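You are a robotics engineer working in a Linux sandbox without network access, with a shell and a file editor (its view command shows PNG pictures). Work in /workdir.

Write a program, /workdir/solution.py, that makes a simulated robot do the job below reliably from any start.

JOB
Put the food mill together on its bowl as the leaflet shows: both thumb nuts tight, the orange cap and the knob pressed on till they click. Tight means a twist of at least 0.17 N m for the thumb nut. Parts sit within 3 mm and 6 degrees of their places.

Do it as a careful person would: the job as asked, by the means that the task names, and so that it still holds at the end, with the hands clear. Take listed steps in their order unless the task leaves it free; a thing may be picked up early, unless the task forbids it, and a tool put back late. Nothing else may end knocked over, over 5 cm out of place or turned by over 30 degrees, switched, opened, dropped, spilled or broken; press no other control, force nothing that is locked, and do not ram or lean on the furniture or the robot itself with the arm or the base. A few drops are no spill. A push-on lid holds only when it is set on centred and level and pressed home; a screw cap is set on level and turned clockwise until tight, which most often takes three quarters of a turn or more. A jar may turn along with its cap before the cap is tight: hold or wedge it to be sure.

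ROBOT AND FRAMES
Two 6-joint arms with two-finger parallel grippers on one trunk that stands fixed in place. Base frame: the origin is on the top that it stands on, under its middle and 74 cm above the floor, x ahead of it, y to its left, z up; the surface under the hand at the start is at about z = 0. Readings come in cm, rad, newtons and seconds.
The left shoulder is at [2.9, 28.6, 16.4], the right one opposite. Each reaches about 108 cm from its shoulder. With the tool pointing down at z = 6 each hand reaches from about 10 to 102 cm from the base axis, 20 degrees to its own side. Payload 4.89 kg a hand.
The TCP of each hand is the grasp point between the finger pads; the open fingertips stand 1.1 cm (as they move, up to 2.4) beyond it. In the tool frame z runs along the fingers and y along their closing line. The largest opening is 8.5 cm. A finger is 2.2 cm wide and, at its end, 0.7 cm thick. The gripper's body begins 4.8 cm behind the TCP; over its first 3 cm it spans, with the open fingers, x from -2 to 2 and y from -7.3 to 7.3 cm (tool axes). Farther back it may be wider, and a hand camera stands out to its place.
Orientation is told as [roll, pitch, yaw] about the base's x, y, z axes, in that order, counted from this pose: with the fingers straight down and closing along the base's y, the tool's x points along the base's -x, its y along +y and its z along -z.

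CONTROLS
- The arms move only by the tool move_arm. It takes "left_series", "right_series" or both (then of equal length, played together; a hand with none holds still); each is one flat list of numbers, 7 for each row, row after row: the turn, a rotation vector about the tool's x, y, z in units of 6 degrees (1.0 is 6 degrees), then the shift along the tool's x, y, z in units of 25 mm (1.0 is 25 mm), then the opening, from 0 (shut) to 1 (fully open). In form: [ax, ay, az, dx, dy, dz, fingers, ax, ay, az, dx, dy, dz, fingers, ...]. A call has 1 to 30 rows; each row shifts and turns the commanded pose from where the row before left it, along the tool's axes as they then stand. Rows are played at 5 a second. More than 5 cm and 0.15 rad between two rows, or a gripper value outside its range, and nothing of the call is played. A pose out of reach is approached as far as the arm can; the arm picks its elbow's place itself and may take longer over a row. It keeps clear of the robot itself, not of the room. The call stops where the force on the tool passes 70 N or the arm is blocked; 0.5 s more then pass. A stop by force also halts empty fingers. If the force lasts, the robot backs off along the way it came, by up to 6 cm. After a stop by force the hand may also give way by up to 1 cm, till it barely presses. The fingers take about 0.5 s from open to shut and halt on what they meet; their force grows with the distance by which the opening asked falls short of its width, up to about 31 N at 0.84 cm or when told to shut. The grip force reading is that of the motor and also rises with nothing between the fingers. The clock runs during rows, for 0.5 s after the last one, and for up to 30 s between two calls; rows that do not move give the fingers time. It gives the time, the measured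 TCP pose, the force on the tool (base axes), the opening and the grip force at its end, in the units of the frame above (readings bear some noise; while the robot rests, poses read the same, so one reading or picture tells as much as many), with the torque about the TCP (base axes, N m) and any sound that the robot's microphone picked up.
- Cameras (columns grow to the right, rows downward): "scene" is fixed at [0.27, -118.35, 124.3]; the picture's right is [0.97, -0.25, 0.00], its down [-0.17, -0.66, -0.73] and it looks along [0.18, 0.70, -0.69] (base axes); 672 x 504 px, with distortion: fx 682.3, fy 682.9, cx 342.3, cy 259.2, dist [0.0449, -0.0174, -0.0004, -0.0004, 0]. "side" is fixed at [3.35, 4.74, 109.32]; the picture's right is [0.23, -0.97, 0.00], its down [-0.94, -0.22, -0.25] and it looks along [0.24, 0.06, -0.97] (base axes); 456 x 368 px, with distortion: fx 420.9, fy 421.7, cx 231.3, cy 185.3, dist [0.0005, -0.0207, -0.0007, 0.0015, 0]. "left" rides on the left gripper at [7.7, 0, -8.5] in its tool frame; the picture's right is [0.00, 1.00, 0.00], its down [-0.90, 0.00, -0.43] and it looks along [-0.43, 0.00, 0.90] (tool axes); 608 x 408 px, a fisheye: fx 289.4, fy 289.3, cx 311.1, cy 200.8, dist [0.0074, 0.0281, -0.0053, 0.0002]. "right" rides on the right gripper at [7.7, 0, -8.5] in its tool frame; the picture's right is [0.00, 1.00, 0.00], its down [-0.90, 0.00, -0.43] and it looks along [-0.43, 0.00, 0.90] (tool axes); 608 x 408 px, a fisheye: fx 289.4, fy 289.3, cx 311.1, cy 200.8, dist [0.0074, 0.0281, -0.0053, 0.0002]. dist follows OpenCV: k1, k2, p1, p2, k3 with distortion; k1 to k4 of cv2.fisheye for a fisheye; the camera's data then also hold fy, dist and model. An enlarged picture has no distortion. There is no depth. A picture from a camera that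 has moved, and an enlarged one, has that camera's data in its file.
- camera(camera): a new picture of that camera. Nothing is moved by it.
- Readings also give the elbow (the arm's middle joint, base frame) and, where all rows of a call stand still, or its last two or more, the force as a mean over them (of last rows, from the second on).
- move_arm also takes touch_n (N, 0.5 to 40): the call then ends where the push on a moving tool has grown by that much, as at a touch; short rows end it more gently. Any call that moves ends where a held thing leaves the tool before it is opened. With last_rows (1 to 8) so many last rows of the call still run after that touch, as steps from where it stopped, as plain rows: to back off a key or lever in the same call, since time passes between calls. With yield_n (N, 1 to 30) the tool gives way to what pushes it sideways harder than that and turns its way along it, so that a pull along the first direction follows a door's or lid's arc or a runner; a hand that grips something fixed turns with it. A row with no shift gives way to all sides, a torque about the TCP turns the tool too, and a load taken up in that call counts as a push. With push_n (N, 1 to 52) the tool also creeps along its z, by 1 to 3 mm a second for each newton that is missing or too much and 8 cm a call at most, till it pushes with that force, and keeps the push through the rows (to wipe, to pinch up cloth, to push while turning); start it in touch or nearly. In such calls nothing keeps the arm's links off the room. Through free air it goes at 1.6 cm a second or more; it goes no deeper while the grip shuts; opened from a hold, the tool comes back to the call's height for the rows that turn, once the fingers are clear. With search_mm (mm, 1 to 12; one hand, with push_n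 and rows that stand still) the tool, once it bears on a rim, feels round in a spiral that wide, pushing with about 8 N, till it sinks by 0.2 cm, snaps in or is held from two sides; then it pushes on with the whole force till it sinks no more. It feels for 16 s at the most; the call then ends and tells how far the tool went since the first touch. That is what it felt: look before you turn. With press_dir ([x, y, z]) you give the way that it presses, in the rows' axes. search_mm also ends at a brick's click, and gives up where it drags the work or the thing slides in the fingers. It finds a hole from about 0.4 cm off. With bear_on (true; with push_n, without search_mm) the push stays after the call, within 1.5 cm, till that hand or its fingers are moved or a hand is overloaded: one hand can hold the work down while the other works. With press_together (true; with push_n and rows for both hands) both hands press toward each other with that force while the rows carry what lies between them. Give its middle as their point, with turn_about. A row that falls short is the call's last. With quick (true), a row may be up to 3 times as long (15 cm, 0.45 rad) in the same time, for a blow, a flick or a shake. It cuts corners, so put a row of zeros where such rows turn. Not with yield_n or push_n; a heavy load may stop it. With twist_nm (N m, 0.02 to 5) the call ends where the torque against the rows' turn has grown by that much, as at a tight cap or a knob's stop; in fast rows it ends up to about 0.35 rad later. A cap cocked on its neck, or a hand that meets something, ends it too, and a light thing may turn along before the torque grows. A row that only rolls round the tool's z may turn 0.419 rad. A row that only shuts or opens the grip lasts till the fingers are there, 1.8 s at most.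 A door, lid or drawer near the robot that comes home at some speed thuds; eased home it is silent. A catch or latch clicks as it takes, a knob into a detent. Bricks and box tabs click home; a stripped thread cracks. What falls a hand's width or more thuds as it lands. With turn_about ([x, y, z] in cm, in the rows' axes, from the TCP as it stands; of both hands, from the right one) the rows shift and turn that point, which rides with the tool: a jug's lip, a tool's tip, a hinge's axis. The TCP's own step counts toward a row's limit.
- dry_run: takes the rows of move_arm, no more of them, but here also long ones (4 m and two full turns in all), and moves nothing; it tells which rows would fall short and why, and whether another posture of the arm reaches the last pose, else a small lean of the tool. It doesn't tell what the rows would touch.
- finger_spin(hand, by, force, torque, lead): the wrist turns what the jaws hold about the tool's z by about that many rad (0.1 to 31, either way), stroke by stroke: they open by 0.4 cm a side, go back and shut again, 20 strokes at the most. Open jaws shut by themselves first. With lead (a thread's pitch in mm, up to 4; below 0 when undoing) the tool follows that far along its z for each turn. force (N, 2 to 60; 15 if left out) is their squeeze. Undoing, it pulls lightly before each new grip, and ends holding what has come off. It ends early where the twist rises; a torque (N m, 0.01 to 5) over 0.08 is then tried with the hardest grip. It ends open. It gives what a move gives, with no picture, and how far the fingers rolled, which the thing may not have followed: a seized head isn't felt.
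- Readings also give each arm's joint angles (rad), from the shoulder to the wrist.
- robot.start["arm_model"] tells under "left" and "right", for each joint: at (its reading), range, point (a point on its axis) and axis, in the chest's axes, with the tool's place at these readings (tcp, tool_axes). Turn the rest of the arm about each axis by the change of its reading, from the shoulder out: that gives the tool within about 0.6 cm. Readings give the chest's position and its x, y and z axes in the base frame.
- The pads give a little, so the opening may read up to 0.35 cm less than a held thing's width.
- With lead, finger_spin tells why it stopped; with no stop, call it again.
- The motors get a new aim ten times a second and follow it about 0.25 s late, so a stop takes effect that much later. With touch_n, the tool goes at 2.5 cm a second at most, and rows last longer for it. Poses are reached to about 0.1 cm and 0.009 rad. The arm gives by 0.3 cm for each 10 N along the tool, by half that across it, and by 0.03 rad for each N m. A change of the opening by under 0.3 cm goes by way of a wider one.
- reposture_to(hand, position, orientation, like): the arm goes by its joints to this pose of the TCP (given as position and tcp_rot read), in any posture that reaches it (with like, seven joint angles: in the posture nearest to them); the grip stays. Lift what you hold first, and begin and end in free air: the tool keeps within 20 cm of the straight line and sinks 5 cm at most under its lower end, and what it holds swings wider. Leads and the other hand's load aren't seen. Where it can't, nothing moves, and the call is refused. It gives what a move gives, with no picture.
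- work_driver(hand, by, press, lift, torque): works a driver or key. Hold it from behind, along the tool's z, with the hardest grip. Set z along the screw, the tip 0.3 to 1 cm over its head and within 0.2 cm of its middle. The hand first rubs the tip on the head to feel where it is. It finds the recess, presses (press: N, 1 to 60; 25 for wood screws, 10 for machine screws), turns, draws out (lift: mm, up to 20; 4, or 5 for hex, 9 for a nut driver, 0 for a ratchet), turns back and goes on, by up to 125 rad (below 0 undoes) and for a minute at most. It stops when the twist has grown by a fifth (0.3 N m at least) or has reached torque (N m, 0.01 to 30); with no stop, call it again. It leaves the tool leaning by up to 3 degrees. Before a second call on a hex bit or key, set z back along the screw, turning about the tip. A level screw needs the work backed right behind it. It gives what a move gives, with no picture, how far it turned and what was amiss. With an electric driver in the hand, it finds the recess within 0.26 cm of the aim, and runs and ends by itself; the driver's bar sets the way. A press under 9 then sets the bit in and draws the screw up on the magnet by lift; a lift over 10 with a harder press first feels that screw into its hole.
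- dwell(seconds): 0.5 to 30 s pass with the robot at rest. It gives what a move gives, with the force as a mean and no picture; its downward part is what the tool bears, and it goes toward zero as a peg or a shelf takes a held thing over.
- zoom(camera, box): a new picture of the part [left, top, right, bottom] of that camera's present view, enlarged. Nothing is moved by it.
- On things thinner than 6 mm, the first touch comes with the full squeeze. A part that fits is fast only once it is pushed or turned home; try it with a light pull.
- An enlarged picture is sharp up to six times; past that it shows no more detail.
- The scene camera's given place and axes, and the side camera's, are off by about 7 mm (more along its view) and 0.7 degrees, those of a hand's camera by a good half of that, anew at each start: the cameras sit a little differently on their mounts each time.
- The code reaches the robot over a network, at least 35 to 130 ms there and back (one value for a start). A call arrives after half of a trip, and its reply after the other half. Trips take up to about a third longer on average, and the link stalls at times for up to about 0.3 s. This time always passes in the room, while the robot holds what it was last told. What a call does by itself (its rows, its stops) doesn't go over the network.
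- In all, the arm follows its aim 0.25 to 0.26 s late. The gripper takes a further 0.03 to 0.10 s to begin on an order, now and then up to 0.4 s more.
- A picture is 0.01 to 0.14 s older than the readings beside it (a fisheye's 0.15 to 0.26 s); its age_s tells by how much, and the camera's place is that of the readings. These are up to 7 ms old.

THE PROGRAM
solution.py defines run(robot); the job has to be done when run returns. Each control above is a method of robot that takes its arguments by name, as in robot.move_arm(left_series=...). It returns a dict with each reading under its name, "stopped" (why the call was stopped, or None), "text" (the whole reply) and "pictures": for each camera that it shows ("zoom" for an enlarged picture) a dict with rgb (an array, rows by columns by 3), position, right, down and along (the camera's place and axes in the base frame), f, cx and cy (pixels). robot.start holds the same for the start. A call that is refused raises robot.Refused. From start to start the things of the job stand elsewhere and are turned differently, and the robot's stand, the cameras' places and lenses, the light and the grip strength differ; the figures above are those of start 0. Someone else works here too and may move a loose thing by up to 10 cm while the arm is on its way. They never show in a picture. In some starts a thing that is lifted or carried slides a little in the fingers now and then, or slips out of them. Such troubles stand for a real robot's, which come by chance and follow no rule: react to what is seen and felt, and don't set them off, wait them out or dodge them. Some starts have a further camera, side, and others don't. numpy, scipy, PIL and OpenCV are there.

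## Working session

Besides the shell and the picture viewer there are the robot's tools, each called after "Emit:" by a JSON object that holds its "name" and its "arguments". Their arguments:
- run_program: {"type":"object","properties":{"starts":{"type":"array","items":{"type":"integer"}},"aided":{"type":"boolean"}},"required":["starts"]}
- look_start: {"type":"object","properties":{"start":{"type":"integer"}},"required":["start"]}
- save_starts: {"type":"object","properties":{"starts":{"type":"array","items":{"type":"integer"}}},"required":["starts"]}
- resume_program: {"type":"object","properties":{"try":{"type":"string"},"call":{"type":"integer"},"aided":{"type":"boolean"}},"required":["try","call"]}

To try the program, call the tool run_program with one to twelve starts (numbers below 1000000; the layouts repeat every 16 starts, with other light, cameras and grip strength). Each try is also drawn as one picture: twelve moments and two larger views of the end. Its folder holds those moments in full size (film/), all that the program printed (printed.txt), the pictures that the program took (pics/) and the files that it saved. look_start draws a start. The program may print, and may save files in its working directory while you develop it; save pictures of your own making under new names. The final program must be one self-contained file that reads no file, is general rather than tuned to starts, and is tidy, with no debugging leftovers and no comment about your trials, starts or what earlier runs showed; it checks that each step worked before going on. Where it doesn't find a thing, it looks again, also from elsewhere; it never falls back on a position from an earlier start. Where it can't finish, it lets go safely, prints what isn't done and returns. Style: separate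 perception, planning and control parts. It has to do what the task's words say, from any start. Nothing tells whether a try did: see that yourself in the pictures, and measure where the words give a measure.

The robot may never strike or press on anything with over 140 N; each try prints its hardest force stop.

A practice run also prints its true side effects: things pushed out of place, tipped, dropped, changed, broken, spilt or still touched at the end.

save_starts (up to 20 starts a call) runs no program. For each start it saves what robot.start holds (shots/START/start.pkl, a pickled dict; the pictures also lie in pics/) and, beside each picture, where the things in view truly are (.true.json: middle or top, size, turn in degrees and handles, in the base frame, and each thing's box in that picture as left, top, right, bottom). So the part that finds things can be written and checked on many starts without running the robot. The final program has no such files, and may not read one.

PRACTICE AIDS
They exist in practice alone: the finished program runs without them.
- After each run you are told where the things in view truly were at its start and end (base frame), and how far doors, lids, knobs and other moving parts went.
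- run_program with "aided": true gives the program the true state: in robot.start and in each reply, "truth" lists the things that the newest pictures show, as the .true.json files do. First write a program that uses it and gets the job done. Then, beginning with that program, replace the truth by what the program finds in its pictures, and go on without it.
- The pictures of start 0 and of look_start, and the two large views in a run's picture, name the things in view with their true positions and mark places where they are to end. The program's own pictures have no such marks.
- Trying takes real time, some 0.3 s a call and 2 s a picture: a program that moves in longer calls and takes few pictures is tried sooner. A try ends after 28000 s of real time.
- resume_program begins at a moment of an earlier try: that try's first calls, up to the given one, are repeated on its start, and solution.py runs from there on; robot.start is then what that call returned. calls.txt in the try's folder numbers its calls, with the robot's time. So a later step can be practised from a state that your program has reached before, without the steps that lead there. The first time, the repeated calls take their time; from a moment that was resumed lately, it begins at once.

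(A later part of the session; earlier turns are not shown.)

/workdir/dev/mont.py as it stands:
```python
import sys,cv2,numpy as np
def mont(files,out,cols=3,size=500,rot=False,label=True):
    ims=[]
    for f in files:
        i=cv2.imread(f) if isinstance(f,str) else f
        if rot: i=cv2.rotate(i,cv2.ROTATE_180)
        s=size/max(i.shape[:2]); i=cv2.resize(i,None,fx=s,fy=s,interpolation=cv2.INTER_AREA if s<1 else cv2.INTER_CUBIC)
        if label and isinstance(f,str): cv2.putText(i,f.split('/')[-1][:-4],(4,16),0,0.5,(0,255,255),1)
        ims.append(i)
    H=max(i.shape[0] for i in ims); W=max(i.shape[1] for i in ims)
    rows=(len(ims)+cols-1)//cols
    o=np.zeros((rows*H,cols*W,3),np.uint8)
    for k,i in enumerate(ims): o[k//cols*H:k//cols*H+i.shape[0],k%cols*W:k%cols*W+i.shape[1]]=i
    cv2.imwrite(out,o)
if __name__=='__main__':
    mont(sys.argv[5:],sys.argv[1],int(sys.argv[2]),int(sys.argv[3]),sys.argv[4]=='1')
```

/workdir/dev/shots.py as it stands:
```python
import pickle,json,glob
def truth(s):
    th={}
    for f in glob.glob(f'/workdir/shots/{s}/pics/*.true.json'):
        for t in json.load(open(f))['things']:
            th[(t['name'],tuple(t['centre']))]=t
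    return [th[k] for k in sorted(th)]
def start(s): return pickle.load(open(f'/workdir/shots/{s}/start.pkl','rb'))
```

```bash
cd /workdir && cat dev/wrap.py dev/trace.py dev/build.py dev/ed.py dev/sum.sh dev/t.sh; echo ------; cat dev/traces.py; echo -----; cat dev/ctx.py
```

```text
# ---- development wrapper ----
import pickle, time, traceback, resource
np.set_printoptions(precision=3, suppress=True, linewidth=170)
def show(T): return '['+' '.join('%.2f'%x for x in T[:3,3])+'] lean(%.1f %.1f) yaw %.1f'%(*np.degrees(T[:2,2]),np.degrees(yaw_of(T)))
def err(T): return 'd[%.3f %.3f %.3f] r[%.2f %.2f %.2f]'%(*T[:3,3],*np.degrees(turn_vector(T)))
def pack(r):
    r=dict(r)
    if r.get('pictures'):
        r['pictures']={k:dict(p,rgb=None) for k,p in r['pictures'].items()}
    return r
class Recorder:
    def __init__(s,robot):
        s._r=robot; s.start=robot.start; s.Refused=robot.Refused; s.log=[('start',{},pack(robot.start))]; s.last=robot.start; s.truth={}; s.note(robot.start); s.pics=0
    def note(s,r):
        for n in {t['name'] for t in r.get('truth',[]) or []}: s.truth[n]=[t for t in r['truth'] if t['name']==n]
    def __getattr__(s,name):
        def call(**k):
            r=getattr(s._r,name)(**k); s.log.append((name,k,pack(r))); s.note(r)
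            if 'time' in r: s.last=r
            if r.get('pictures'): s.pics+=1
            if r.get('heard'): say('HEARD',r['heard'])
            if r.get('stopped') and not any(w in r['stopped'] for w in ('as much as was asked','twist')): say('STOPPED',name,r['stopped'])
            return r
        return call
_run=run
def run(robot):
    global REC
    REC=rec=Recorder(robot); t=time.process_time(); w=time.time()
    try: _run(rec)
    except Exception: print(traceback.format_exc()[-900:])
    finally:
        pickle.dump(rec.log,open('log.pkl','wb')); print('calls',len(rec.log),'pics',rec.pics,'cpu %.0f'%(time.process_time()-t),'wall %.0f'%(time.time()-w),'MB',resource.getrusage(0).ru_maxrss//1024)

# ---- tracing ----
NAMES={'puree bowl':BOWL,'mill hopper':HOPPER,'sieve disc':SIEVE,'mill paddle':PADDLE,'spacer sleeve':SLEEVE,'bridge bar':BRIDGE,'thumb nut':NUT,'mill crank':CRANK,'shaft cap':CAP,'crank knob':KNOB,'hopper tray':LARGE_TRAY,'crank tray':SMALL_TRAY}
TRACE=open('trace.txt','w')
def say(*a):
    print('#%d t%.0f'%(len(REC.log)-1,REC.last['time']),*a,file=TRACE,flush=True)
def vs_truth(part,frame):
    if frame is None: return 'None'
    ts=[t for n,p in NAMES.items() if p is part for t in REC.truth.get(n,[])]
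    m=apply(frame,part.mesh.middle)
    if not ts: return show(frame)
    t=min(ts,key=lambda t:np.linalg.norm(np.array(t['centre'])-m))
    return show(frame)+' err[%.2f %.2f %.2f] dyaw %.1f tilt %.1f'%(*(m-t['centre']),np.degrees(wrap(yaw_of(frame)-np.radians(t['yaw']),part.period or 1e-9)),t['tilt'])
def brief(x):
    if isinstance(x,Hand): return x.side
    if isinstance(x,Thing): return x.part.name
    if isinstance(x,Part): return x.name
    if isinstance(x,np.ndarray) and x.shape==(4,4): return show(x)
    if isinstance(x,(float,np.floating)): return '%.2f'%x
    if isinstance(x,(bool,np.bool_,int,str,type(None))): return str(x)[:60]
    if isinstance(x,tuple): return '('+' '.join(map(brief,x))+')'
    return '.'
def traced(cls,name,after=None,enter=False):
    raw=cls.__dict__.get(name)
    if raw is None: return
    static=isinstance(raw,staticmethod); f=raw.__func__ if static else raw
    def g(*a,**k):
        head=name+'('+','.join(brief(x) for x in (a if static else a[1:]))+')'
        if enter: say('>',head)
        try: r=f(*a,**k)
        except Trouble as e:
            say('!',head,e); raise
        say(head,'->',brief(r),after(*a,**k) if after else '')
        return r
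    setattr(cls,name,staticmethod(g) if static else g)
def thing_state(t): return '%s %s sc%.2f'%(t.part.name,vs_truth(t.part,t.pose),t.score)
def load_state(h): return 'w%.2f held %s'%(h.width,vs_truth(h.held.part,h.pose@h.held_at)) if h.held else 'w%.2f'%h.width
exec(TRACES)
_print=print
def print(*a,**k):
    _print(*a,**k)
    if 'file' not in k: say('PRINT',*a)
import glob,sys
src=''.join(open(f).read() for f in sorted(glob.glob('/workdir/src/s*.py')))
if 'final' not in sys.argv:
    src+=open('/workdir/dev/wrap.py').read()+'\nTRACES='+repr(open('/workdir/dev/traces.py').read())+'\n'+open('/workdir/dev/trace.py').read()
    for f in sys.argv[1:]: src+='\n'+open(f).read()
open('/workdir/solution.py','w').write(src)
compile(src,'solution.py','exec')
G='src/s1_geom.py'; T='src/s1b_parts.py'; S='src/s2_see.py'; P='src/s3_plan.py'; C='src/s4_ctrl.py'; J='src/s5_job.py'
def sub(f,a,b):
    s=open(f).read(); assert s.count(a)==1,(f,a,s.count(a)); open(f,'w').write(s.replace(a,b))
def cut(f,a,b,new):
    s=open(f).read(); assert s.count(a)==1,(f,a,s.count(a)); i=s.index(a); j=s.index(b,i+1) if b else len(s); open(f,'w').write(s[:i]+new+s[j:])
# usage: sum.sh <run prefix>; troubles and retries of each start
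for d in $(ls -d /workdir/runs/${1}* | sort -V); do echo "== $(basename $d) $(tail -1 $d/printed.txt) feel_downs $(grep -c feel_down $d/trace.txt) stock $(grep -c '> take_stock' $d/trace.txt) setdowns $(grep -c '> set_down' $d/trace.txt) $(grep -o 'choose_layout() -> None.*' $d/trace.txt | cut -c25- | tr '\n' ' ')"; grep -E 'PRINT|pop' $d/trace.txt | grep -v 'PRINT calls' | cut -c1-${W:-160} | head -${N:-8}; done
# usage: t.sh run start from to [width]
awk -v a=$3 -v b=$4 '/^#/{n=substr($1,2)+0; if(n>=a&&n<=b)print}' /workdir/runs/$(printf %03d $1)_start$2/trace.txt | grep -v "sight(\|[0-9] > \|free_hands\|PRINT" | sed -E 's/ t[0-9]+ / /; s/lean\(/l(/g; s/ -> None//; s/(pick|insert)\(.*yaw [-0-9.]+(,\.)?\)/\1/; s/line_up\(.*\) -> /line_up /; s/ (dyaw|tilt|sc) ?/ \1/g; s/feel_down/fd/' | cut -c1-${5:-150}
------
traced(Bench,'calibrate',lambda b,h,v:err(inverse(CAMERA_MOUNT)@h.optics.mount)+' '+thing_state(b.bowl))
traced(Bench,'take_stock',lambda b,*a:'room %.1f %.1f %.1f\n    '%(b.room.back,b.room.left,b.room.right)+'\n    '.join(thing_state(t) for t in b.things+b.trays),True)
traced(Bench,'locate',lambda b,h,t:thing_state(t))
traced(Bench,'glance',lambda b,h,p:thing_state(b.hopper if b.hopper.seated else b.bowl))
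traced(Bench,'inspect',lambda b,h,*ts:' | '.join(thing_state(t) for t in {b.hopper,*ts}))
traced(Handling,'pick',lambda s,h,t,*a:load_state(h),True)
traced(Handling,'sight')
traced(Handling,'watch_load',lambda s,h:load_state(h))
traced(Handling,'set_down',None,True)
traced(Job,'choose_layout',lambda j:'%s %.0f'%(j.holder.side,np.degrees(j.mill_yaw)))
traced(Job,'put_on',None,True)
traced(Job,'hold_handle',lambda j:'w%.2f F%s'%(j.holder.width,j.holder.force))
traced(Job,'line_up',lambda j,h,g:load_state(h))
traced(Job,'insert',lambda j,h,g:load_state(h))
traced(Job,'thread_takes')
traced(Job,'press_on',None,True)
traced(Hand,'twist',lambda h,*a:'dz %s'%REC.log[-2][2]['stopped'])
traced(Job,'return_to')
traced(Job,'free_hands',None,True)
traced(Job,'check',lambda j,h,*ts:' | '.join(err(inverse(t.host.pose@t.seat)@t.pose) for t in ts))
traced(Hand,'feel_down',lambda h,*a,**k:'z%.2f F%s '%(h.pose[2,3],h.force.round(1))+(show(h.pose@h.held_at) if h.held else '')+' '+' '.join(h.sounds))
traced(Hand,'press',lambda h,*a,**k:'z%.2f F%s '%(h.pose[2,3],h.force.round(1))+' '.join(h.sounds))
traced(Hand,'spin',lambda h,*a,**k:'z%.2f %s'%(h.pose[2,3],REC.last.get('fingers rolled')))
-----
exec(open('/workdir/dev/lib.py').read()); exec(open('/workdir/dev/why.py').read())
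import re as _re, os
class Ctx:
    """State of a logged run, from its trace and truth."""
    def __init__(s,run,start):
        s.d=glob.glob('/workdir/runs/%03d_start%d'%(run,start))[0]; s.log=loadlog(s.d); s.trace=open(s.d+'/trace.txt').read(); s.start=start
        s.rb=Replay(s.log); s.job=Job(s.rb); s.b=b=s.job.bench
        for side,v in _re.findall(r'calibrate\((\w+),\.\) -> None (d\[.*?\] r\[.*?\])',s.trace):
            x=list(map(float,_re.findall(r'-?\d+\.\d+',v))); getattr(b,side).optics.mount=CAMERA_MOUNT@shift(*x[:3])@turn(*np.radians(x[3:]))
        s.zooms=[i for i,(n,k,r) in enumerate(s.log) if n=='zoom']
        ov=[s.view(i) for i in s.zooms[:10]]
        for h in b.hands: h.optics.balance([v for v in ov if v.optics is h.optics])
        b.room.measure(ov); b.room.clutter=0; b.room.right=-46
    def at(s,i):
        r=next(r for n,k,r in s.log[i::-1] if 'time' in r)
        for h in s.b.hands: h.read(r); h.opening=h.width
        return r
    def view(s,i):
        s.at(i); n,k,r=s.log[i]; s.rb.reply=r; return getattr(s.b,k['camera']).look((30,0,0),5,pause=0)
    def views(s,a,b): return [s.view(i) for i in s.zooms if a<=i<=b]
    def truth(s,i):
        tr={}
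        for n,k,r in s.log[:i+1]:
            for name in {t['name'] for t in r.get('truth') or []}: 
                new=[t for t in r['truth'] if t['name']==name]
                if name=='thumb nut' and len(new)==1 and len(tr.get(name,[]))==2:
                    old=tr[name]; new.append(max(old,key=lambda t:np.linalg.norm(np.subtract(t['centre'],new[0]['centre']))))
                tr[name]=new
        return tr
    def place(s,i):
        tr=s.truth(i); s.at(i)
        for t in s.b.things+s.b.trays:
            ps=[tpose(x) for n,xs in tr.items() if NAMES.get(n) is t.part for x in xs]
            t.pose=ps[-1 if t is s.b.things[7] else 0] if ps else None
        s.b.hopper.seated=s.b.hopper.pose[2,3]>4
    def lines(s,pat): return [(int(l.split()[0][1:]),l) for l in s.trace.splitlines() if l.startswith('#') and _re.search(pat,l)]
def save(ims,name,cols=4,size=400):
    ims=[cv2.resize(np.ascontiguousarray(im),(size,size),interpolation=cv2.INTER_AREA) for im in ims]; ims+=[ims[0]*0]*(-len(ims)%cols)
    cv2.imwrite('/workdir/v/'+name+'.png',np.vstack([np.hstack(ims[i:i+cols]) for i in range(0,len(ims),cols)]))
```

```bash
cd /workdir && cat dev/lib.py dev/plan1.py dev/par.sh; ls; ls runs 2>/dev/null | tail -30; df -h . | tail -1; free -g
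```

```text
import glob,sys,pickle,time
sys.path.insert(0,'/workdir/dev')
for f in sorted(glob.glob('/workdir/src/s*.py')): exec(compile(open(f).read(),f,'exec'))
np.set_printoptions(precision=3,suppress=True,linewidth=160)
from mont import mont
import shots
def oldload(f,side='left',mount=None):
    p=pickle.load(open('/workdir/runs/'+f+'.pkl','rb'))
    Rt=Rotation.from_matrix(np.c_[p['right'],p['down'],p['along']]).as_matrix()@CAMERA_MOUNT[:3,:3].T
    return View(p,pose(p['tcp'],Rt),CAMERA_MOUNT if mount is None else mount)
def draw(mesh,frame,view,im=None,col=(0,0,255)):
    if im is None: im=np.clip(view.rgb[:,:,::-1]*1.2,0,255).astype(np.uint8).copy()
    o=Outline(mesh,frame,view)
    for u in o.pixels(frame): cv2.circle(im,(int(round(u[0]*8)),int(round(u[1]*8))),8,col,-1,cv2.LINE_AA,3)
    return im
def show(T): return '['+' '.join('%.3f'%x for x in T[:3,3])+'] lean(%.1f %.1f) yaw %.1f'%(*np.degrees(T[:2,2]),np.degrees(yaw_of(T)))
def err(T): return 'd[%.3f %.3f %.3f] r[%.2f %.2f %.2f]'%(*T[:3,3],*np.degrees(turn_vector(T)))
NAMES={'puree bowl':BOWL,'mill hopper':HOPPER,'sieve disc':SIEVE,'mill paddle':PADDLE,'spacer sleeve':SLEEVE,'bridge bar':BRIDGE,'thumb nut':NUT,'mill crank':CRANK,'shaft cap':CAP,'crank knob':KNOB,'hopper tray':LARGE_TRAY,'crank tray':SMALL_TRAY}
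def tpose(t):
    part=NAMES[t['name']]; c=list(t['centre'])
    if 'tray' in t['name']: return upright([c[0],c[1],0],np.radians(t['yaw']))
    return upright(c,np.radians(t['yaw']))@turn(y=np.radians(t['tilt']) if part is CRANK else 0)@shift(*-part.mesh.middle)
def truths(s): return [(NAMES[t['name']],tpose(t)) for t in shots.truth(s%16) if t['name'] in NAMES]
def unpack(r):
    r=dict(r)
    if r.get('pictures'): r['pictures']={k:dict(p,rgb=cv2.imread(p['rgb'])[:,:,::-1] if isinstance(p['rgb'],str) else cv2.imdecode(p['rgb'],1)) for k,p in r['pictures'].items()}
    return r
def loadlog(d):
    log=pickle.load(open(d+'/log.pkl','rb')); files=sorted(glob.glob(d+'/pics/*zoom*.png'),key=lambda f:int(f.split('/')[-1].split('_')[0]))
    for n,k,r in log:
        for name,p in (r.get('pictures') or {}).items():
            if p['rgb'] is None: p['rgb']=files.pop(0) if name=='zoom' else d+'/pics/000_%s.png'%name
    return log
class Replay:
    class Refused(Exception): pass
    def __init__(s,log): s.start=unpack(log[0][2])
    def zoom(s,**k): return unpack(s.reply)
def logviews(d,mounts=None):
    """[(call, side, view)] of a run"""
    log=loadlog(d); rb=Replay(log); hands={s:Hand(rb,s,[]) for s in('left','right')}; out=[]; hands['left'].other,hands['right'].other=hands['right'],hands['left']
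    for i,(n,k,r) in enumerate(log):
        if 'time' in r:
            for h in hands.values(): h.read(r)
        if n=='zoom':
            h=hands[k['camera']]; rb.reply=r
            if mounts: h.optics.mount=mounts[h.side]
            v=h.look((30,0,0),5,pause=0); v.side=h.side
            out.append((i,h.side,v))
    return out
SURVEYS=sorted(glob.glob('/workdir/runs/02[34]_*'),key=lambda d:int(d.split('start')[1]))

def survey(d,cal=True):
    s=int(d.split('start')[1]); M=pickle.load(open('/workdir/dev/mounts.pkl','rb'))
    vs=[v for _,_,v in logviews(d,M[s] if cal else None)[:9 if '023' in d else 12]]
    for side in('left','right'):
        own=[v for v in vs if v.side==side]; own[0].optics.balance(own)
    return s,vs
COL={'wood':(40,90,140),'cream':(150,230,240),'green':(0,200,0),'orange':(0,120,255),'blue':(160,80,0),'grey':(220,220,220),'black':(255,0,255)}
def tintim(v,op=None):
    im=np.zeros_like(v.rgb)
    for k,c in COL.items(): im[v.tints[k]]=c
    if op is not None: im[~op]//=3
    return im
exec(open('/workdir/dev/lib.py').read())
def fake(s):
    rb=Replay(loadlog([d for d in SURVEYS if int(d[-2:])%16==s%16][0])); job=Job(rb); b=job.bench; tr=truths(s)
    for t in b.things+b.trays:
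        ps=[p for q,p in tr if q is t.part]; t.pose=ps[-1 if t is b.things[7] else 0] if ps else None
    tray=b.trays[1].pose; b.room.back,b.room.left=tray[0,3]+36,tray[1,3]+90; b.room.clutter=0
    t=[t for t in shots.truth(s%16) if 'leaflet' in t['name']][0]; b.room.leaflet=upright([*t['centre'][:2],0],np.radians(t['yaw']+90))@shift(x=-9.65)
    b.room.right=min(t.middle[1]-t.part.mesh.radius for t in b.standing())-9
    for h in b.hands: h.pose=b.parking(h)
    return job
if __name__=="__main__":
  for s in map(int,sys.argv[1:]):
    job=fake(s); b=job.bench; t0=time.time(); job.choose_layout(); out=[]
    head='%d t%.0f %s yaw %.0f grip %d'%(s%16,time.time()-t0,job.holder.side,np.degrees(job.mill_yaw),np.argmin([abs(g-job.handle_grip).sum() for g in HANDLE_GRIPS]))
    for t in b.things[1:]:
        c,h,tr=min(((lambda x:(x.cost,h,x))(job.transfer(h,t)) for h in job.workers(t)),key=lambda e:e[0])
        o='%s %s%.0f'%(t.part.name.split()[-1][:4],h.side[0],c)
        if not np.isfinite(c): o+='(stage %s)'%['%.0f'%plan_grip(job.spaces(h,HOPPER)[0],t).cost for h in b.hands]
        out.append(o); t.pose=job.seat_of(t); t.seated=True
    print(head,' '.join(out),'t%.0f'%(time.time()-t0),flush=True)
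cd /workdir; s=$1; shift; (python3 $s $@ 32 33 34 35 36 37 38 39 > /tmp/a.txt 2>&1 &  python3 $s $@ 40 41 42 43 44 45 46 47 > /tmp/b.txt 2>&1; wait); cat /tmp/a.txt /tmp/b.txt
dev
pics
runs
shots
solution.py
src
start0
v
023_start41
023_start45
023_start46
024_start32
024_start33
024_start34
024_start35
024_start36
024_start38
024_start39
024_start40
024_start42
024_start43
024_start44
024_start47
025_start0
026_start0
028_start17
029_start18
029_start19
029_start20
029_start21
029_start22
029_start23
029_start24
029_start25
029_start26
029_start27
029_start28
029_start29
/dev/vda        252G  3.5G   78G   5% /
               total        used        free      shared  buff/cache   available
Mem:               3           0           3           0           0           3
Swap:              0           0           0
```

```bash
cd /workdir && tail -1 runs/026_start0/printed.txt; N=6 W=140 bash dev/sum.sh 029; bash dev/t.sh 26 0 0 2000 170 | head -150
```

```text
calls 527 pics 145 sim 1138.8 cpu 141
== 029_start18 calls 826 pics 324 cpu 718 wall 2495 MB 351 feel_downs 3 stock 25 setdowns 0 left 275 
#240 t408 PRINT paddle: it cannot be gripped
#356 t648 PRINT paddle: it cannot be gripped
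#472 t880 PRINT paddle: it cannot be gripped
#590 t1115 PRINT paddle: it cannot be gripped
#707 t1352 PRINT paddle: it cannot be gripped
#824 t1582 PRINT paddle: it cannot be gripped
== 029_start19 calls 878 pics 186 cpu 142 wall 3291 MB 351 feel_downs 8 stock 5 setdowns 0 left 160 
#357 t714 PRINT thumb nut: it does not get tight
#407 t836 PRINT thumb nut: it does not get tight
#457 t957 PRINT thumb nut: it does not get tight
#621 t1380 PRINT thumb nut: it does not get tight
#671 t1501 PRINT thumb nut: it does not get tight
#721 t1622 PRINT thumb nut: it does not get tight
== 029_start20 calls 782 pics 302 cpu 383 wall 2318 MB 351 feel_downs 5 stock 21 setdowns 21 right 20 
#216 t348 PRINT bridge bar: the right arm fell short
#220 t359 PRINT while freeing the hands: there is no room to set the bridge bar down
#220 t359 PRINT while freeing the hands: there is no room to set the bridge bar down
#220 t359 PRINT while freeing the hands: there is no room to set the bridge bar down
#332 t539 PRINT bridge bar: it cannot be gripped
#332 t539 PRINT while freeing the hands: there is no room to set the bridge bar down
== 029_start21 calls 998 pics 319 cpu 289 wall 2945 MB 351 feel_downs 8 stock 19 setdowns 0 left 160 
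#251 t401 PRINT thumb nut: the thumb nut is no longer where it was
#364 t741 PRINT thumb nut: it does not get tight
#534 t1019 PRINT thumb nut: it cannot be gripped
#652 t1200 PRINT thumb nut: it cannot be gripped
#768 t1377 PRINT thumb nut: it cannot be gripped
#887 t1551 PRINT thumb nut: it cannot be gripped
== 029_start22 calls 830 pics 241 cpu 261 wall 1873 MB 352 feel_downs 27 stock 11 setdowns 8 left 250 
#307 t490 PRINT sleeve: it cannot be gripped
#424 t676 PRINT sleeve: it cannot be gripped
#474 t768 PRINT sleeve: a call was refused: row 1 steps farther than a row can; nothing moved
#684 t1054 PRINT thumb nut: the mill is not where it was
#711 t1100 PRINT thumb nut: the mill is not where it was
#738 t1147 PRINT thumb nut: the mill is not where it was
== 029_start23 calls 825 pics 324 cpu 456 wall 2003 MB 352 feel_downs 2 stock 25 setdowns 0 left 180 
#238 t368 PRINT paddle: it cannot be gripped
#355 t558 PRINT paddle: it cannot be gripped
#471 t747 PRINT paddle: it cannot be gripped
#590 t941 PRINT paddle: it cannot be gripped
#707 t1130 PRINT paddle: it cannot be gripped
#824 t1315 PRINT paddle: it cannot be gripped
== 029_start24 calls 1115 pics 345 cpu 274 wall 2653 MB 351 feel_downs 36 stock 15 setdowns 12 left 275 
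#286 t426 PRINT bridge bar: it does not go down to its seat
#290 t436 PRINT while freeing the hands: there is no room to set the bridge bar down
#290 t436 PRINT while freeing the hands: there is no room to set the bridge bar down
#290 t436 PRINT while freeing the hands: there is no room to set the bridge bar down
#466 t710 PRINT bridge bar: it cannot be gripped
#466 t710 PRINT while freeing the hands: there is no room to set the bridge bar down
== 029_start25 calls 694 pics 266 cpu 570 wall 2121 MB 351 feel_downs 5 stock 21 setdowns 0 right 20 right 20 right 20 right 20 right 20 right 20 
#104 t182 PRINT hopper: the hopper does not sit in its place
#222 t395 PRINT hopper: it cannot be gripped
#341 t614 PRINT hopper: it cannot be gripped
#458 t834 PRINT hopper: it cannot be gripped
#575 t1053 PRINT hopper: it cannot be gripped
#693 t1277 PRINT hopper: it cannot be gripped
== 029_start26 calls 762 pics 167 cpu 103 wall 3013 MB 351 feel_downs 16 stock 3 setdowns 4 left 160 
#220 t337 PRINT bridge bar: the left arm was stopped: stopped in row 2 (right hand): the held thing left the tool; the commanded pose is now
#220 t337 PRINT while freeing the hands: there is no room to set the bridge bar down
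#220 t337 PRINT while freeing the hands: there is no room to set the bridge bar down
#220 t337 PRINT while freeing the hands: there is no room to set the bridge bar down
#221 t340 PRINT bridge bar: the bridge bar slipped out of the fingers
#320 t482 PRINT thumb nut: the thumb nut is no longer where it was
== 029_start27 calls 741 pics 252 cpu 389 wall 1923 MB 352 feel_downs 14 stock 15 setdowns 0 left 160 
#106 t182 PRINT sieve disc: the sieve disc slipped out of the fingers
#280 t445 PRINT paddle: it cannot be gripped
#396 t638 PRINT paddle: it cannot be gripped
#512 t828 PRINT paddle: it cannot be gripped
#698 t1103 PRINT thumb nut: there is no clear way for the arm
#706 t1133 PRINT thumb nut: there is no clear way for the arm
== 029_start28 calls 748 pics 142 cpu 130 wall 2600 MB 351 feel_downs 29 stock 3 setdowns 2 left 275 
#272 t439 PRINT sleeve: it does not go down to its seat
#490 t921 PRINT thumb nut: it does not get tight
#540 t1044 PRINT thumb nut: it does not get tight
#590 t1170 PRINT thumb nut: it does not get tight
#640 t1290 PRINT thumb nut: it does not get tight
#690 t1418 PRINT thumb nut: it does not get tight
== 029_start29 calls 361 pics 106 cpu 141 wall 1007 MB 351 feel_downs 13 stock 4 setdowns 18 left 250 
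#263 t397 PRINT bridge bar: there is no clear way for the arm
#263 t397 PRINT while freeing the hands: there is no clear way for the arm
#263 t397 PRINT while freeing the hands: there is no clear way for the arm
#263 t397 PRINT while freeing the hands: there is no clear way for the arm
#283 t468 PRINT bridge bar: there is no clear way for the arm
#285 t480 PRINT while freeing the hands: there is no room to set the bridge bar down
#39 calibrate(left,.) d[-0.058 0.248 -0.290] r[0.26 -0.37 0.07] bowl [27.48 8.91 0.00] l(0.0 0.0) yaw 0.0 err[-0.02 0.01 0.00] dyaw0.0 tilt0.0 sc0.74
#53 calibrate(right,.) d[0.191 0.163 0.071] r[-0.51 0.74 -0.25] bowl [27.47 8.92 -0.00] l(0.0 0.0) yaw 0.0 err[-0.03 0.02 -0.00] dyaw0.0 tilt0.0 sc0.74
#55 take_stock(.) room 74.0 72.5 -46.1
#55 choose_layout() left 160
#61 locate(left,hopper) -> . hopper [40.23 42.22 0.40] l(-0.1 -0.3) yaw 130.4 err[0.06 0.04 -0.03] dyaw-0.6 tilt0.0 sc0.74
#70 pick w0.51 held [40.29 42.23 3.24] l(0.0 0.3) yaw 130.0 err[0.04 0.18 0.09] dyaw0.0 tilt1.0
#73 watch_load(left) w0.51 held [27.29 8.49 8.11] l(-0.4 0.8) yaw 159.9 err[-0.04 0.10 0.04] dyaw-0.1 tilt1.0
#75 glance(left,.) -> True bowl [27.49 8.76 -0.03] l(-0.1 1.2) yaw 0.0 err[-0.02 -0.07 -0.03] dyaw0.0 tilt0.0 sc0.67
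#75 line_up [27.47 8.90 5.15] l(0.0 0.0) yaw 160.0 w0.51 held [27.29 8.49 8.11] l(-0.4 0.8) yaw 159.9 err[-0.04 0.10 0.04] dyaw-0.1 tilt1.0
#80 fd(2.80) -> True z11.82 F[ 0.3  0.3 -0.1] [27.57 8.94 5.20] l(0.1 -0.3) yaw 159.9 
#80 insert w0.51 held [27.57 8.94 5.20] l(0.1 -0.3) yaw 159.9 err[-0.03 0.07 -0.03] dyaw-0.1 tilt1.0
#88 inspect(left,hopper) hopper [27.63 8.90 5.15] l(0.0 0.0) yaw 159.6 err[0.04 0.04 -0.09] dyaw-0.4 tilt0.0 sc0.74
#88 check(left,hopper) d[0.157 0.034 0.000] r[0.49 -1.57 159.56]
#88 put_on(hopper) 
#94 locate(left,sieve disc) -> . sieve disc [35.59 24.87 0.39] l(-0.3 0.3) yaw 0.0 err[-0.02 0.07 -0.06] dyaw-0.0 tilt0.0 sc0.89
#97 ! pick the sieve disc is no longer where it was
#97 ! put_on(sieve disc) the sieve disc is no longer where it was
#127 take_stock(.) room 74.0 72.5 -46.1
#127 locate(left,sieve disc) sieve disc [40.77 29.61 0.43] l(-0.4 0.0) yaw 0.0 err[0.06 0.01 -0.02] dyaw0.0 tilt0.0 sc0.80
#133 locate(left,sieve disc) -> . sieve disc [40.74 29.66 0.44] l(-0.2 0.1) yaw 0.0 err[0.04 0.06 -0.01] dyaw0.0 tilt0.0 sc0.80
#142 pick w1.19 held [40.78 29.68 3.55] l(0.1 0.1) yaw -0.2 err[-0.02 -0.02 0.00] dyaw-0.0 tilt0.0
#145 watch_load(left) w1.19 held [27.39 8.93 13.86] l(-0.0 -0.2) yaw -35.7 err[-0.01 0.03 0.01] dyaw-0.0 tilt0.0
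#147 glance(left,.) -> True hopper [27.62 8.85 5.15] l(0.0 0.0) yaw 159.5 err[0.03 -0.01 -0.09] dyaw-0.5 tilt0.0 sc0.74
#147 line_up [27.62 8.85 5.55] l(0.0 0.0) yaw -35.5 w1.19 held [27.39 8.93 13.87] l(-0.0 -0.2) yaw -35.7 err[-0.01 0.03 0.02] dyaw-0.0 tilt0.0
#151 fd(7.90) -> True z8.69 F[ 0.   1.1 -0.1] [27.68 8.95 5.64] l(-0.1 -0.1) yaw -35.7 
#151 insert w1.19 held [27.68 8.95 5.64] l(-0.1 -0.1) yaw -35.7 err[-0.02 0.04 -0.01] dyaw-0.0 tilt0.0
#161 inspect(left,sieve disc) hopper [27.64 8.90 5.15] l(0.0 0.0) yaw 159.7 err[0.03 0.05 -0.09] dyaw-0.3 tilt0.0 sc0.74 | sieve disc [27.69 8.95 5.72] l(-0.5 -1.2) yaw -
#161 check(left,sieve disc) d[-0.039 -0.064 0.178] r[-0.23 1.87 164.75]
#161 put_on(sieve disc) 
#168 locate(right,paddle) -> . paddle [11.21 -10.53 0.01] l(-0.2 -0.2) yaw 162.0 err[-0.01 0.00 -0.01] dyaw1.0 tilt0.0 sc0.86
#177 pick w0.97 held [11.24 -10.54 2.84] l(-0.3 0.3) yaw 162.1 err[0.01 0.03 0.02] dyaw1.1 tilt0.0
#180 watch_load(right) w0.97 held [27.82 8.76 13.73] l(-0.1 0.1) yaw 159.7 err[-0.01 0.07 0.01] dyaw0.7 tilt0.0
#182 glance(right,.) -> True hopper [27.60 8.87 5.15] l(0.0 0.0) yaw 160.5 err[-0.05 0.03 -0.09] dyaw0.5 tilt0.0 sc0.74
#183 line_up [27.66 8.85 6.02] l(0.0 0.0) yaw 160.5 w0.97 held [27.81 8.76 13.72] l(-0.1 0.1) yaw 159.7 err[-0.02 0.07 -0.00] dyaw0.7 tilt0.0
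#188 fd(7.40) -> True z12.19 F[0.2 0.6 0.4] [27.61 9.00 5.90] l(0.2 0.0) yaw 160.6 
#188 insert w0.97 held [27.61 9.00 5.90] l(0.2 0.0) yaw 160.6 err[0.01 0.02 -0.03] dyaw0.6 tilt0.0
#198 inspect(right,paddle) hopper [27.59 8.92 5.15] l(0.0 0.0) yaw 160.7 err[-0.07 0.08 -0.09] dyaw0.7 tilt0.0 sc0.74 | paddle [27.58 9.07 5.94] l(-0.1 -0.4) yaw 160.6 er
#198 check(right,paddle) d[-0.151 0.066 -0.090] r[0.06 -1.28 -164.83]
#198 put_on(paddle) 
#204 locate(right,sleeve) -> . sleeve [25.83 -35.37 0.05] l(-0.3 -0.6) yaw -0.0 err[0.02 0.02 -0.01] dyaw0.0 tilt0.0 sc0.57
#213 pick w1.77 held [25.77 -35.30 3.06] l(-0.0 -0.1) yaw 0.3 err[-0.03 0.00 0.01] dyaw-0.0 tilt1.0
#216 watch_load(right) w1.77 held [27.71 8.89 16.30] l(-0.1 0.1) yaw 70.5 err[0.01 -0.01 -0.05] dyaw0.0 tilt1.0
#218 glance(right,.) -> True hopper [27.60 8.89 5.15] l(0.0 0.0) yaw 160.5 err[-0.04 0.05 -0.09] dyaw0.5 tilt0.0 sc0.74
#219 line_up [27.58 9.01 8.59] l(0.0 0.0) yaw 70.5 w1.77 held [27.71 8.89 16.30] l(-0.1 0.1) yaw 70.5 err[0.01 -0.01 0.05] dyaw0.0 tilt1.0
#223 fd(7.60) -> True z12.23 F[-0.3  0.4  1.7] [27.75 9.14 8.63] l(0.0 0.1) yaw 70.5 
#223 insert w1.77 held [27.75 9.14 8.63] l(0.0 0.1) yaw 70.5 err[0.05 0.04 -0.02] dyaw-0.0 tilt1.0
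#233 inspect(right,sleeve) sleeve [27.69 9.12 8.59] l(0.0 -0.2) yaw 70.7 err[-0.01 0.02 -0.06] dyaw0.0 tilt0.0 sc0.72 | hopper [27.62 8.91 5.15] l(0.0 0.0) yaw 160.7 err[
#233 check(right,sleeve) d[-0.064 -0.079 0.006] r[0.16 0.23 -89.88]
#233 put_on(sleeve) 
#239 locate(right,bridge bar) -> . bridge bar [35.01 -17.99 1.33] l(-0.2 -0.0) yaw 90.6 err[0.01 0.01 0.03] dyaw0.6 tilt0.0 sc0.68
#248 pick w2.42 held [35.20 -18.13 4.38] l(-0.0 0.1) yaw 90.6 err[-0.00 0.07 0.08] dyaw0.6 tilt0.0
#251 glance(left,.) -> True hopper [27.57 8.77 5.15] l(0.0 0.0) yaw 159.8 err[-0.03 -0.09 -0.09] dyaw-0.2 tilt0.0 sc0.74
#254 hold_handle() w2.20 F[-0.11  0.14  0.26]
#257 watch_load(right) w2.42 held [27.64 8.79 16.75] l(0.2 -0.2) yaw -19.3 err[0.04 -0.01 0.05] dyaw0.7 tilt0.0
#259 glance(right,.) -> True hopper [27.52 8.90 5.15] l(0.0 0.0) yaw 159.6 err[0.03 0.05 -0.09] dyaw-0.4 tilt0.0 sc0.74
#260 line_up [27.54 9.04 12.15] l(0.0 0.0) yaw -19.5 w2.42 held [27.64 8.79 16.75] l(0.2 -0.2) yaw -19.3 err[0.04 -0.01 0.05] dyaw0.7 tilt0.0
#264 fd(1.90) -> False z15.64 F[ 0.2  0.6 -0.7] [27.60 9.08 13.69] l(0.2 -0.2) yaw -19.3 
#268 fd(2.04) -> True z14.22 F[-0.2 -0.2  0.5] [27.49 8.87 12.27] l(0.1 -0.2) yaw -19.3 
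#268 insert w2.42 held [27.49 8.87 12.27] l(0.1 -0.2) yaw -19.3 err[-0.01 -0.03 0.07] dyaw0.7 tilt0.0
#281 inspect(right,bridge bar) bridge bar [27.49 8.96 12.18] l(-0.4 -0.9) yaw -18.9 err[-0.01 0.05 -0.02] dyaw1.1 tilt0.0 sc0.86 | hopper [27.52 8.96 5.15] l(0.0 0.0) yaw
#281 check(right,bridge bar) d[0.028 0.011 0.036] r[-0.20 -1.51 -179.32]
#281 put_on(bridge bar) 
#287 locate(right,thumb nut) -> . thumb nut [50.66 -18.26 -0.09] l(-0.1 0.1) yaw 11.6 err[0.06 0.04 -0.09] dyaw7.6 tilt0.0 sc0.75
#296 pick w2.36 held [50.61 -18.24 2.80] l(-0.1 -0.4) yaw 11.7 err[0.11 -0.05 -0.10] dyaw7.7 tilt1.0
#298 fd(3.30) -> True z2.59 F[ 0.   0.1 -0.2] [44.13 -36.12 -0.10] l(-0.1 0.1) yaw 0.2 
#300 set_down(right,.) 
#306 locate(right,thumb nut) -> . thumb nut [44.02 -36.07 0.01] l(-0.2 -0.5) yaw 1.1 err[0.02 0.03 0.01] dyaw8.1 tilt0.0 sc0.75
#315 pick w2.36 held [44.19 -36.18 3.11] l(0.0 0.0) yaw 1.3 err[-0.01 0.02 -0.09] dyaw8.3 tilt0.0
#318 glance(left,.) -> True hopper [27.46 8.85 5.15] l(0.0 0.0) yaw 159.7 err[-0.04 -0.01 -0.09] dyaw-0.3 tilt0.0 sc0.74
#321 hold_handle() w2.19 F[0.29 0.16 0.29]
#324 watch_load(right) w2.36 held [20.14 11.62 14.94] l(-0.9 -2.4) yaw 70.7 err[0.02 0.08 -0.16] dyaw8.7 tilt0.0
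#326 glance(right,.) -> True hopper [27.47 8.97 5.15] l(0.0 0.0) yaw 160.2 err[0.04 0.12 -0.09] dyaw0.2 tilt0.0 sc0.74
#326 line_up [20.23 11.57 12.75] l(0.0 0.0) yaw 71.0 w2.36 held [20.14 11.62 14.94] l(-0.9 -2.4) yaw 70.7 err[0.02 0.08 -0.16] dyaw7.7 tilt0.0
#331 fd(1.70) -> True z16.05 F[0.6 0.4 0.2] [20.28 11.67 13.28] l(0.1 -0.3) yaw 71.1 
#332 press(3,.) z15.94 F[ 0.1 -2.4  2.7] 
#333 thread_takes(right) -> True 
#333 insert w2.35 held [20.24 11.54 13.21] l(-0.7 4.1) yaw -43.4 err[0.03 -0.11 -0.19] dyaw6.6 tilt0.0
#334 spin(31,0.25) -> (19.37 False) z15.49 None
#335 spin(31,0.25) -> (16.20 True) z15.22 the twist at the wrist rose to the torque asked for
#336 spin(1.50,0.32) -> (0.02 True) z15.23 the twist at the wrist rose to the torque asked for
#348 inspect(right,thumb nut) hopper [27.38 8.98 5.15] l(0.0 0.0) yaw 160.0 err[-0.04 0.03 -0.09] dyaw1.0 tilt0.0 sc0.74 | thumb nut [20.12 11.62 12.79] l(-0.0 0.0) yaw 1
#348 check(right,thumb nut) d[0.021 0.003 0.047] r[0.00 0.03 0.74]
#348 put_on(thumb nut) 
#354 locate(right,thumb nut) -> . thumb nut [44.43 12.81 -0.03] l(-0.3 0.5) yaw -1.8 err[0.03 0.02 -0.03] dyaw8.2 tilt0.0 sc0.72
#363 pick w2.35 held [44.47 12.83 2.90] l(-0.0 0.2) yaw -1.4 err[-0.03 0.03 -0.10] dyaw8.6 tilt1.0
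#366 glance(left,.) -> True hopper [27.31 8.91 5.15] l(0.0 0.0) yaw 159.1 err[-0.06 -0.06 -0.09] dyaw0.1 tilt0.0 sc0.74
#369 hold_handle() w2.18 F[-0.06  0.38  0.47]
#372 watch_load(right) w2.35 held [34.61 5.96 14.88] l(0.1 -0.3) yaw -19.9 err[0.01 0.05 -0.02] dyaw9.1 tilt0.0
#374 glance(right,.) -> True hopper [27.34 8.89 5.15] l(0.0 0.0) yaw 158.7 err[-0.00 -0.09 -0.09] dyaw-0.3 tilt0.0 sc0.74
#374 line_up [34.52 6.10 12.75] l(0.0 0.0) yaw -20.3 w2.35 held [34.61 5.96 14.88] l(0.1 -0.3) yaw -19.9 err[0.01 0.05 -0.02] dyaw9.1 tilt0.0
#379 fd(1.70) -> True z16.10 F[ 0.  -0.3  0.5] [34.54 6.21 13.34] l(0.3 0.1) yaw -20.4 
#380 press(3,.) z16.06 F[0.4 2.3 3.1] 
#381 thread_takes(right) -> True 
#381 insert w2.35 held [34.53 6.17 13.30] l(-0.0 0.1) yaw -135.3 err[0.03 -0.02 -0.10] dyaw8.7 tilt0.0
#382 spin(31,0.25) -> (19.37 False) z15.69 None
#383 spin(31,0.25) -> (16.63 True) z15.54 the twist at the wrist rose to the torque asked for
#384 spin(1.50,0.32) -> (0.02 True) z15.55 the twist at the wrist rose to the torque asked for
#396 inspect(right,thumb nut) hopper [27.32 8.97 5.15] l(0.0 0.0) yaw 160.0 err[0.00 0.02 -0.09] dyaw1.0 tilt0.0 sc0.74 | thumb nut [34.52 6.29 12.70] l(-0.1 1.0) yaw 157
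#396 check(right,thumb nut) d[0.018 0.057 -0.046] r[0.86 0.49 -2.42]
#396 put_on(thumb nut) 
#402 locate(right,crank) -> . crank [41.40 3.97 0.12] l(3.9 -6.6) yaw -58.1 err[0.00 0.08 0.02] dyaw0.9 tilt7.0 sc0.71
#411 pick w2.21 held [41.34 4.08 3.08] l(3.3 -7.1) yaw -57.8 err[0.04 0.17 -0.02] dyaw2.2 tilt7.0
#414 glance(left,.) -> True hopper [27.26 8.89 5.15] l(0.0 0.0) yaw 158.9 err[0.01 -0.08 -0.09] dyaw-0.1 tilt0.0 sc0.74
#417 hold_handle() w2.21 F[0.1  0.64 0.09]
#420 watch_load(right) w2.21 held [27.10 8.98 17.05] l(1.4 -0.5) yaw 159.4 err[-0.02 -0.02 0.24] dyaw1.4 tilt1.0
#422 glance(right,.) -> True hopper [27.32 8.98 5.15] l(0.0 0.0) yaw 159.7 err[0.02 0.12 -0.09] dyaw0.7 tilt0.0 sc0.74
#423 line_up [27.30 8.93 12.86] l(0.0 0.0) yaw 160.7 w2.21 held [27.10 8.98 17.05] l(1.4 -0.5) yaw 159.4 err[-0.02 -0.02 0.24] dyaw1.4 tilt1.0
#428 fd(3.40) -> True z16.60 F[-0.1 -0.1 -0.2] [27.27 8.99 14.29] l(-0.1 -0.1) yaw 160.7 
#432 fd(2.28) -> True z15.33 F[ 0.  -0.6 -0.4] [27.27 9.01 13.02] l(-0.1 -0.1) yaw 160.7 
#432 insert w2.21 held [27.27 9.01 13.02] l(-0.1 -0.1) yaw 160.7 err[-0.10 -0.03 0.14] dyaw1.7 tilt1.0
#445 inspect(right,crank) hopper [27.33 9.05 5.15] l(0.0 0.0) yaw 159.6 err[0.04 0.09 -0.09] dyaw0.6 tilt0.0 sc0.74 | crank [27.40 8.97 12.84] l(-2.2 2.7) yaw 159.2 err[0
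#445 check(right,crank) d[-0.101 0.010 -0.013] r[2.18 3.15 -0.34]
#445 put_on(crank) 
#451 locate(right,orange cap) -> . orange cap [30.66 -34.21 -0.04] l(0.4 -0.8) yaw 0.0 err[0.06 -0.02 -0.04] dyaw-0.0 tilt0.0 sc0.81
#460 pick w1.77 held [30.70 -34.11 2.75] l(0.1 0.1) yaw 0.3 err[-0.00 -0.01 -0.05] dyaw-0.0 tilt0.0
#463 watch_load(right) w1.77 held [27.25 9.06 17.01] l(-0.3 -0.2) yaw 69.4 err[0.05 0.06 -0.09] dyaw0.0 tilt0.0
#465 glance(right,.) -> True hopper [27.33 9.00 5.15] l(0.0 0.0) yaw 159.5 err[0.05 0.04 -0.09] dyaw0.5 tilt0.0 sc0.74
#466 line_up [27.28 8.96 14.27] l(0.0 0.0) yaw 69.5 w1.77 held [27.25 9.07 17.01] l(-0.3 -0.2) yaw 69.4 err[0.05 0.07 -0.09] dyaw0.0 tilt0.0
#470 fd(1.90) -> True z17.12 F[-0.4 -0.5  0.5] [27.45 8.99 14.33] l(-0.3 -0.2) yaw 69.4 
#470 insert w1.77 held [27.45 8.99 14.33] l(-0.3 -0.2) yaw 69.4 err[0.05 -0.01 -0.07] dyaw0.0 tilt0.0
#477 fd(1.20) -> True z18.41 F[-1.2  0.   0.6]  
#478 press(4,.) z18.40 F[-0.5 -0.3  3.9] 
#479 press(8,.) z18.25 F[-1.  -0.8  7.2] snap
#480 press_home(right,orange cap) 
#488 inspect(right,orange cap) hopper [27.32 9.04 5.15] l(0.0 0.0) yaw 159.5 err[-0.07 0.08 -0.09] dyaw0.5 tilt0.0 sc0.74 | orange cap [27.33 8.98 14.21] l(1.3 1.0) yaw 6
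#488 check(right,orange cap) d[-0.013 0.046 -0.061] r[2.73 -3.33 -89.60]
#488 put_on(orange cap) 
#494 locate(right,knob) -> . knob [26.94 -2.21 0.03] l(-0.2 -0.1) yaw -0.0 err[0.04 -0.02 -0.02] dyaw0.0 tilt0.0 sc0.86
#503 pick w2.40 held [26.81 -2.07 2.97] l(0.0 0.3) yaw 0.4 err[0.01 -0.06 0.02] dyaw0.0 tilt0.0
#506 watch_load(right) w2.40 held [23.09 10.54 16.85] l(0.3 -0.3) yaw 54.4 err[-0.00 -0.06 -0.00] dyaw0.0 tilt1.0
#508 glance(right,.) -> True hopper [27.36 9.04 5.15] l(0.0 0.0) yaw 159.6 err[-0.03 0.08 -0.09] dyaw0.6 tilt0.0 sc0.74
#509 line_up [23.04 10.70 13.93] l(0.0 0.0) yaw 54.6 w2.40 held [23.09 10.54 16.84] l(0.3 -0.3) yaw 54.4 err[-0.00 -0.06 -0.01] dyaw0.0 tilt1.0
#514 fd(2.40) -> True z17.10 F[-0.9 -0.4  3.4] [23.07 10.72 14.12] l(-0.6 0.2) yaw 54.5 snap
#514 insert w2.40 held [23.07 10.72 14.12] l(-0.6 0.2) yaw 54.5 err[-0.04 0.03 -0.03] dyaw0.0 tilt0.0
#516 press_home(right,knob) 
#524 inspect(right,knob) hopper [27.34 9.00 5.15] l(0.0 0.0) yaw 160.0 err[-0.08 0.05 -0.09] dyaw1.0 tilt0.0 sc0.74 | knob [23.02 10.77 14.02] l(-1.8 -0.4) yaw 54.9 err[-
#524 check(right,knob) d[0.082 -0.157 0.097] r[-0.59 -3.57 -104.65]
#524 put_on(knob) 
```

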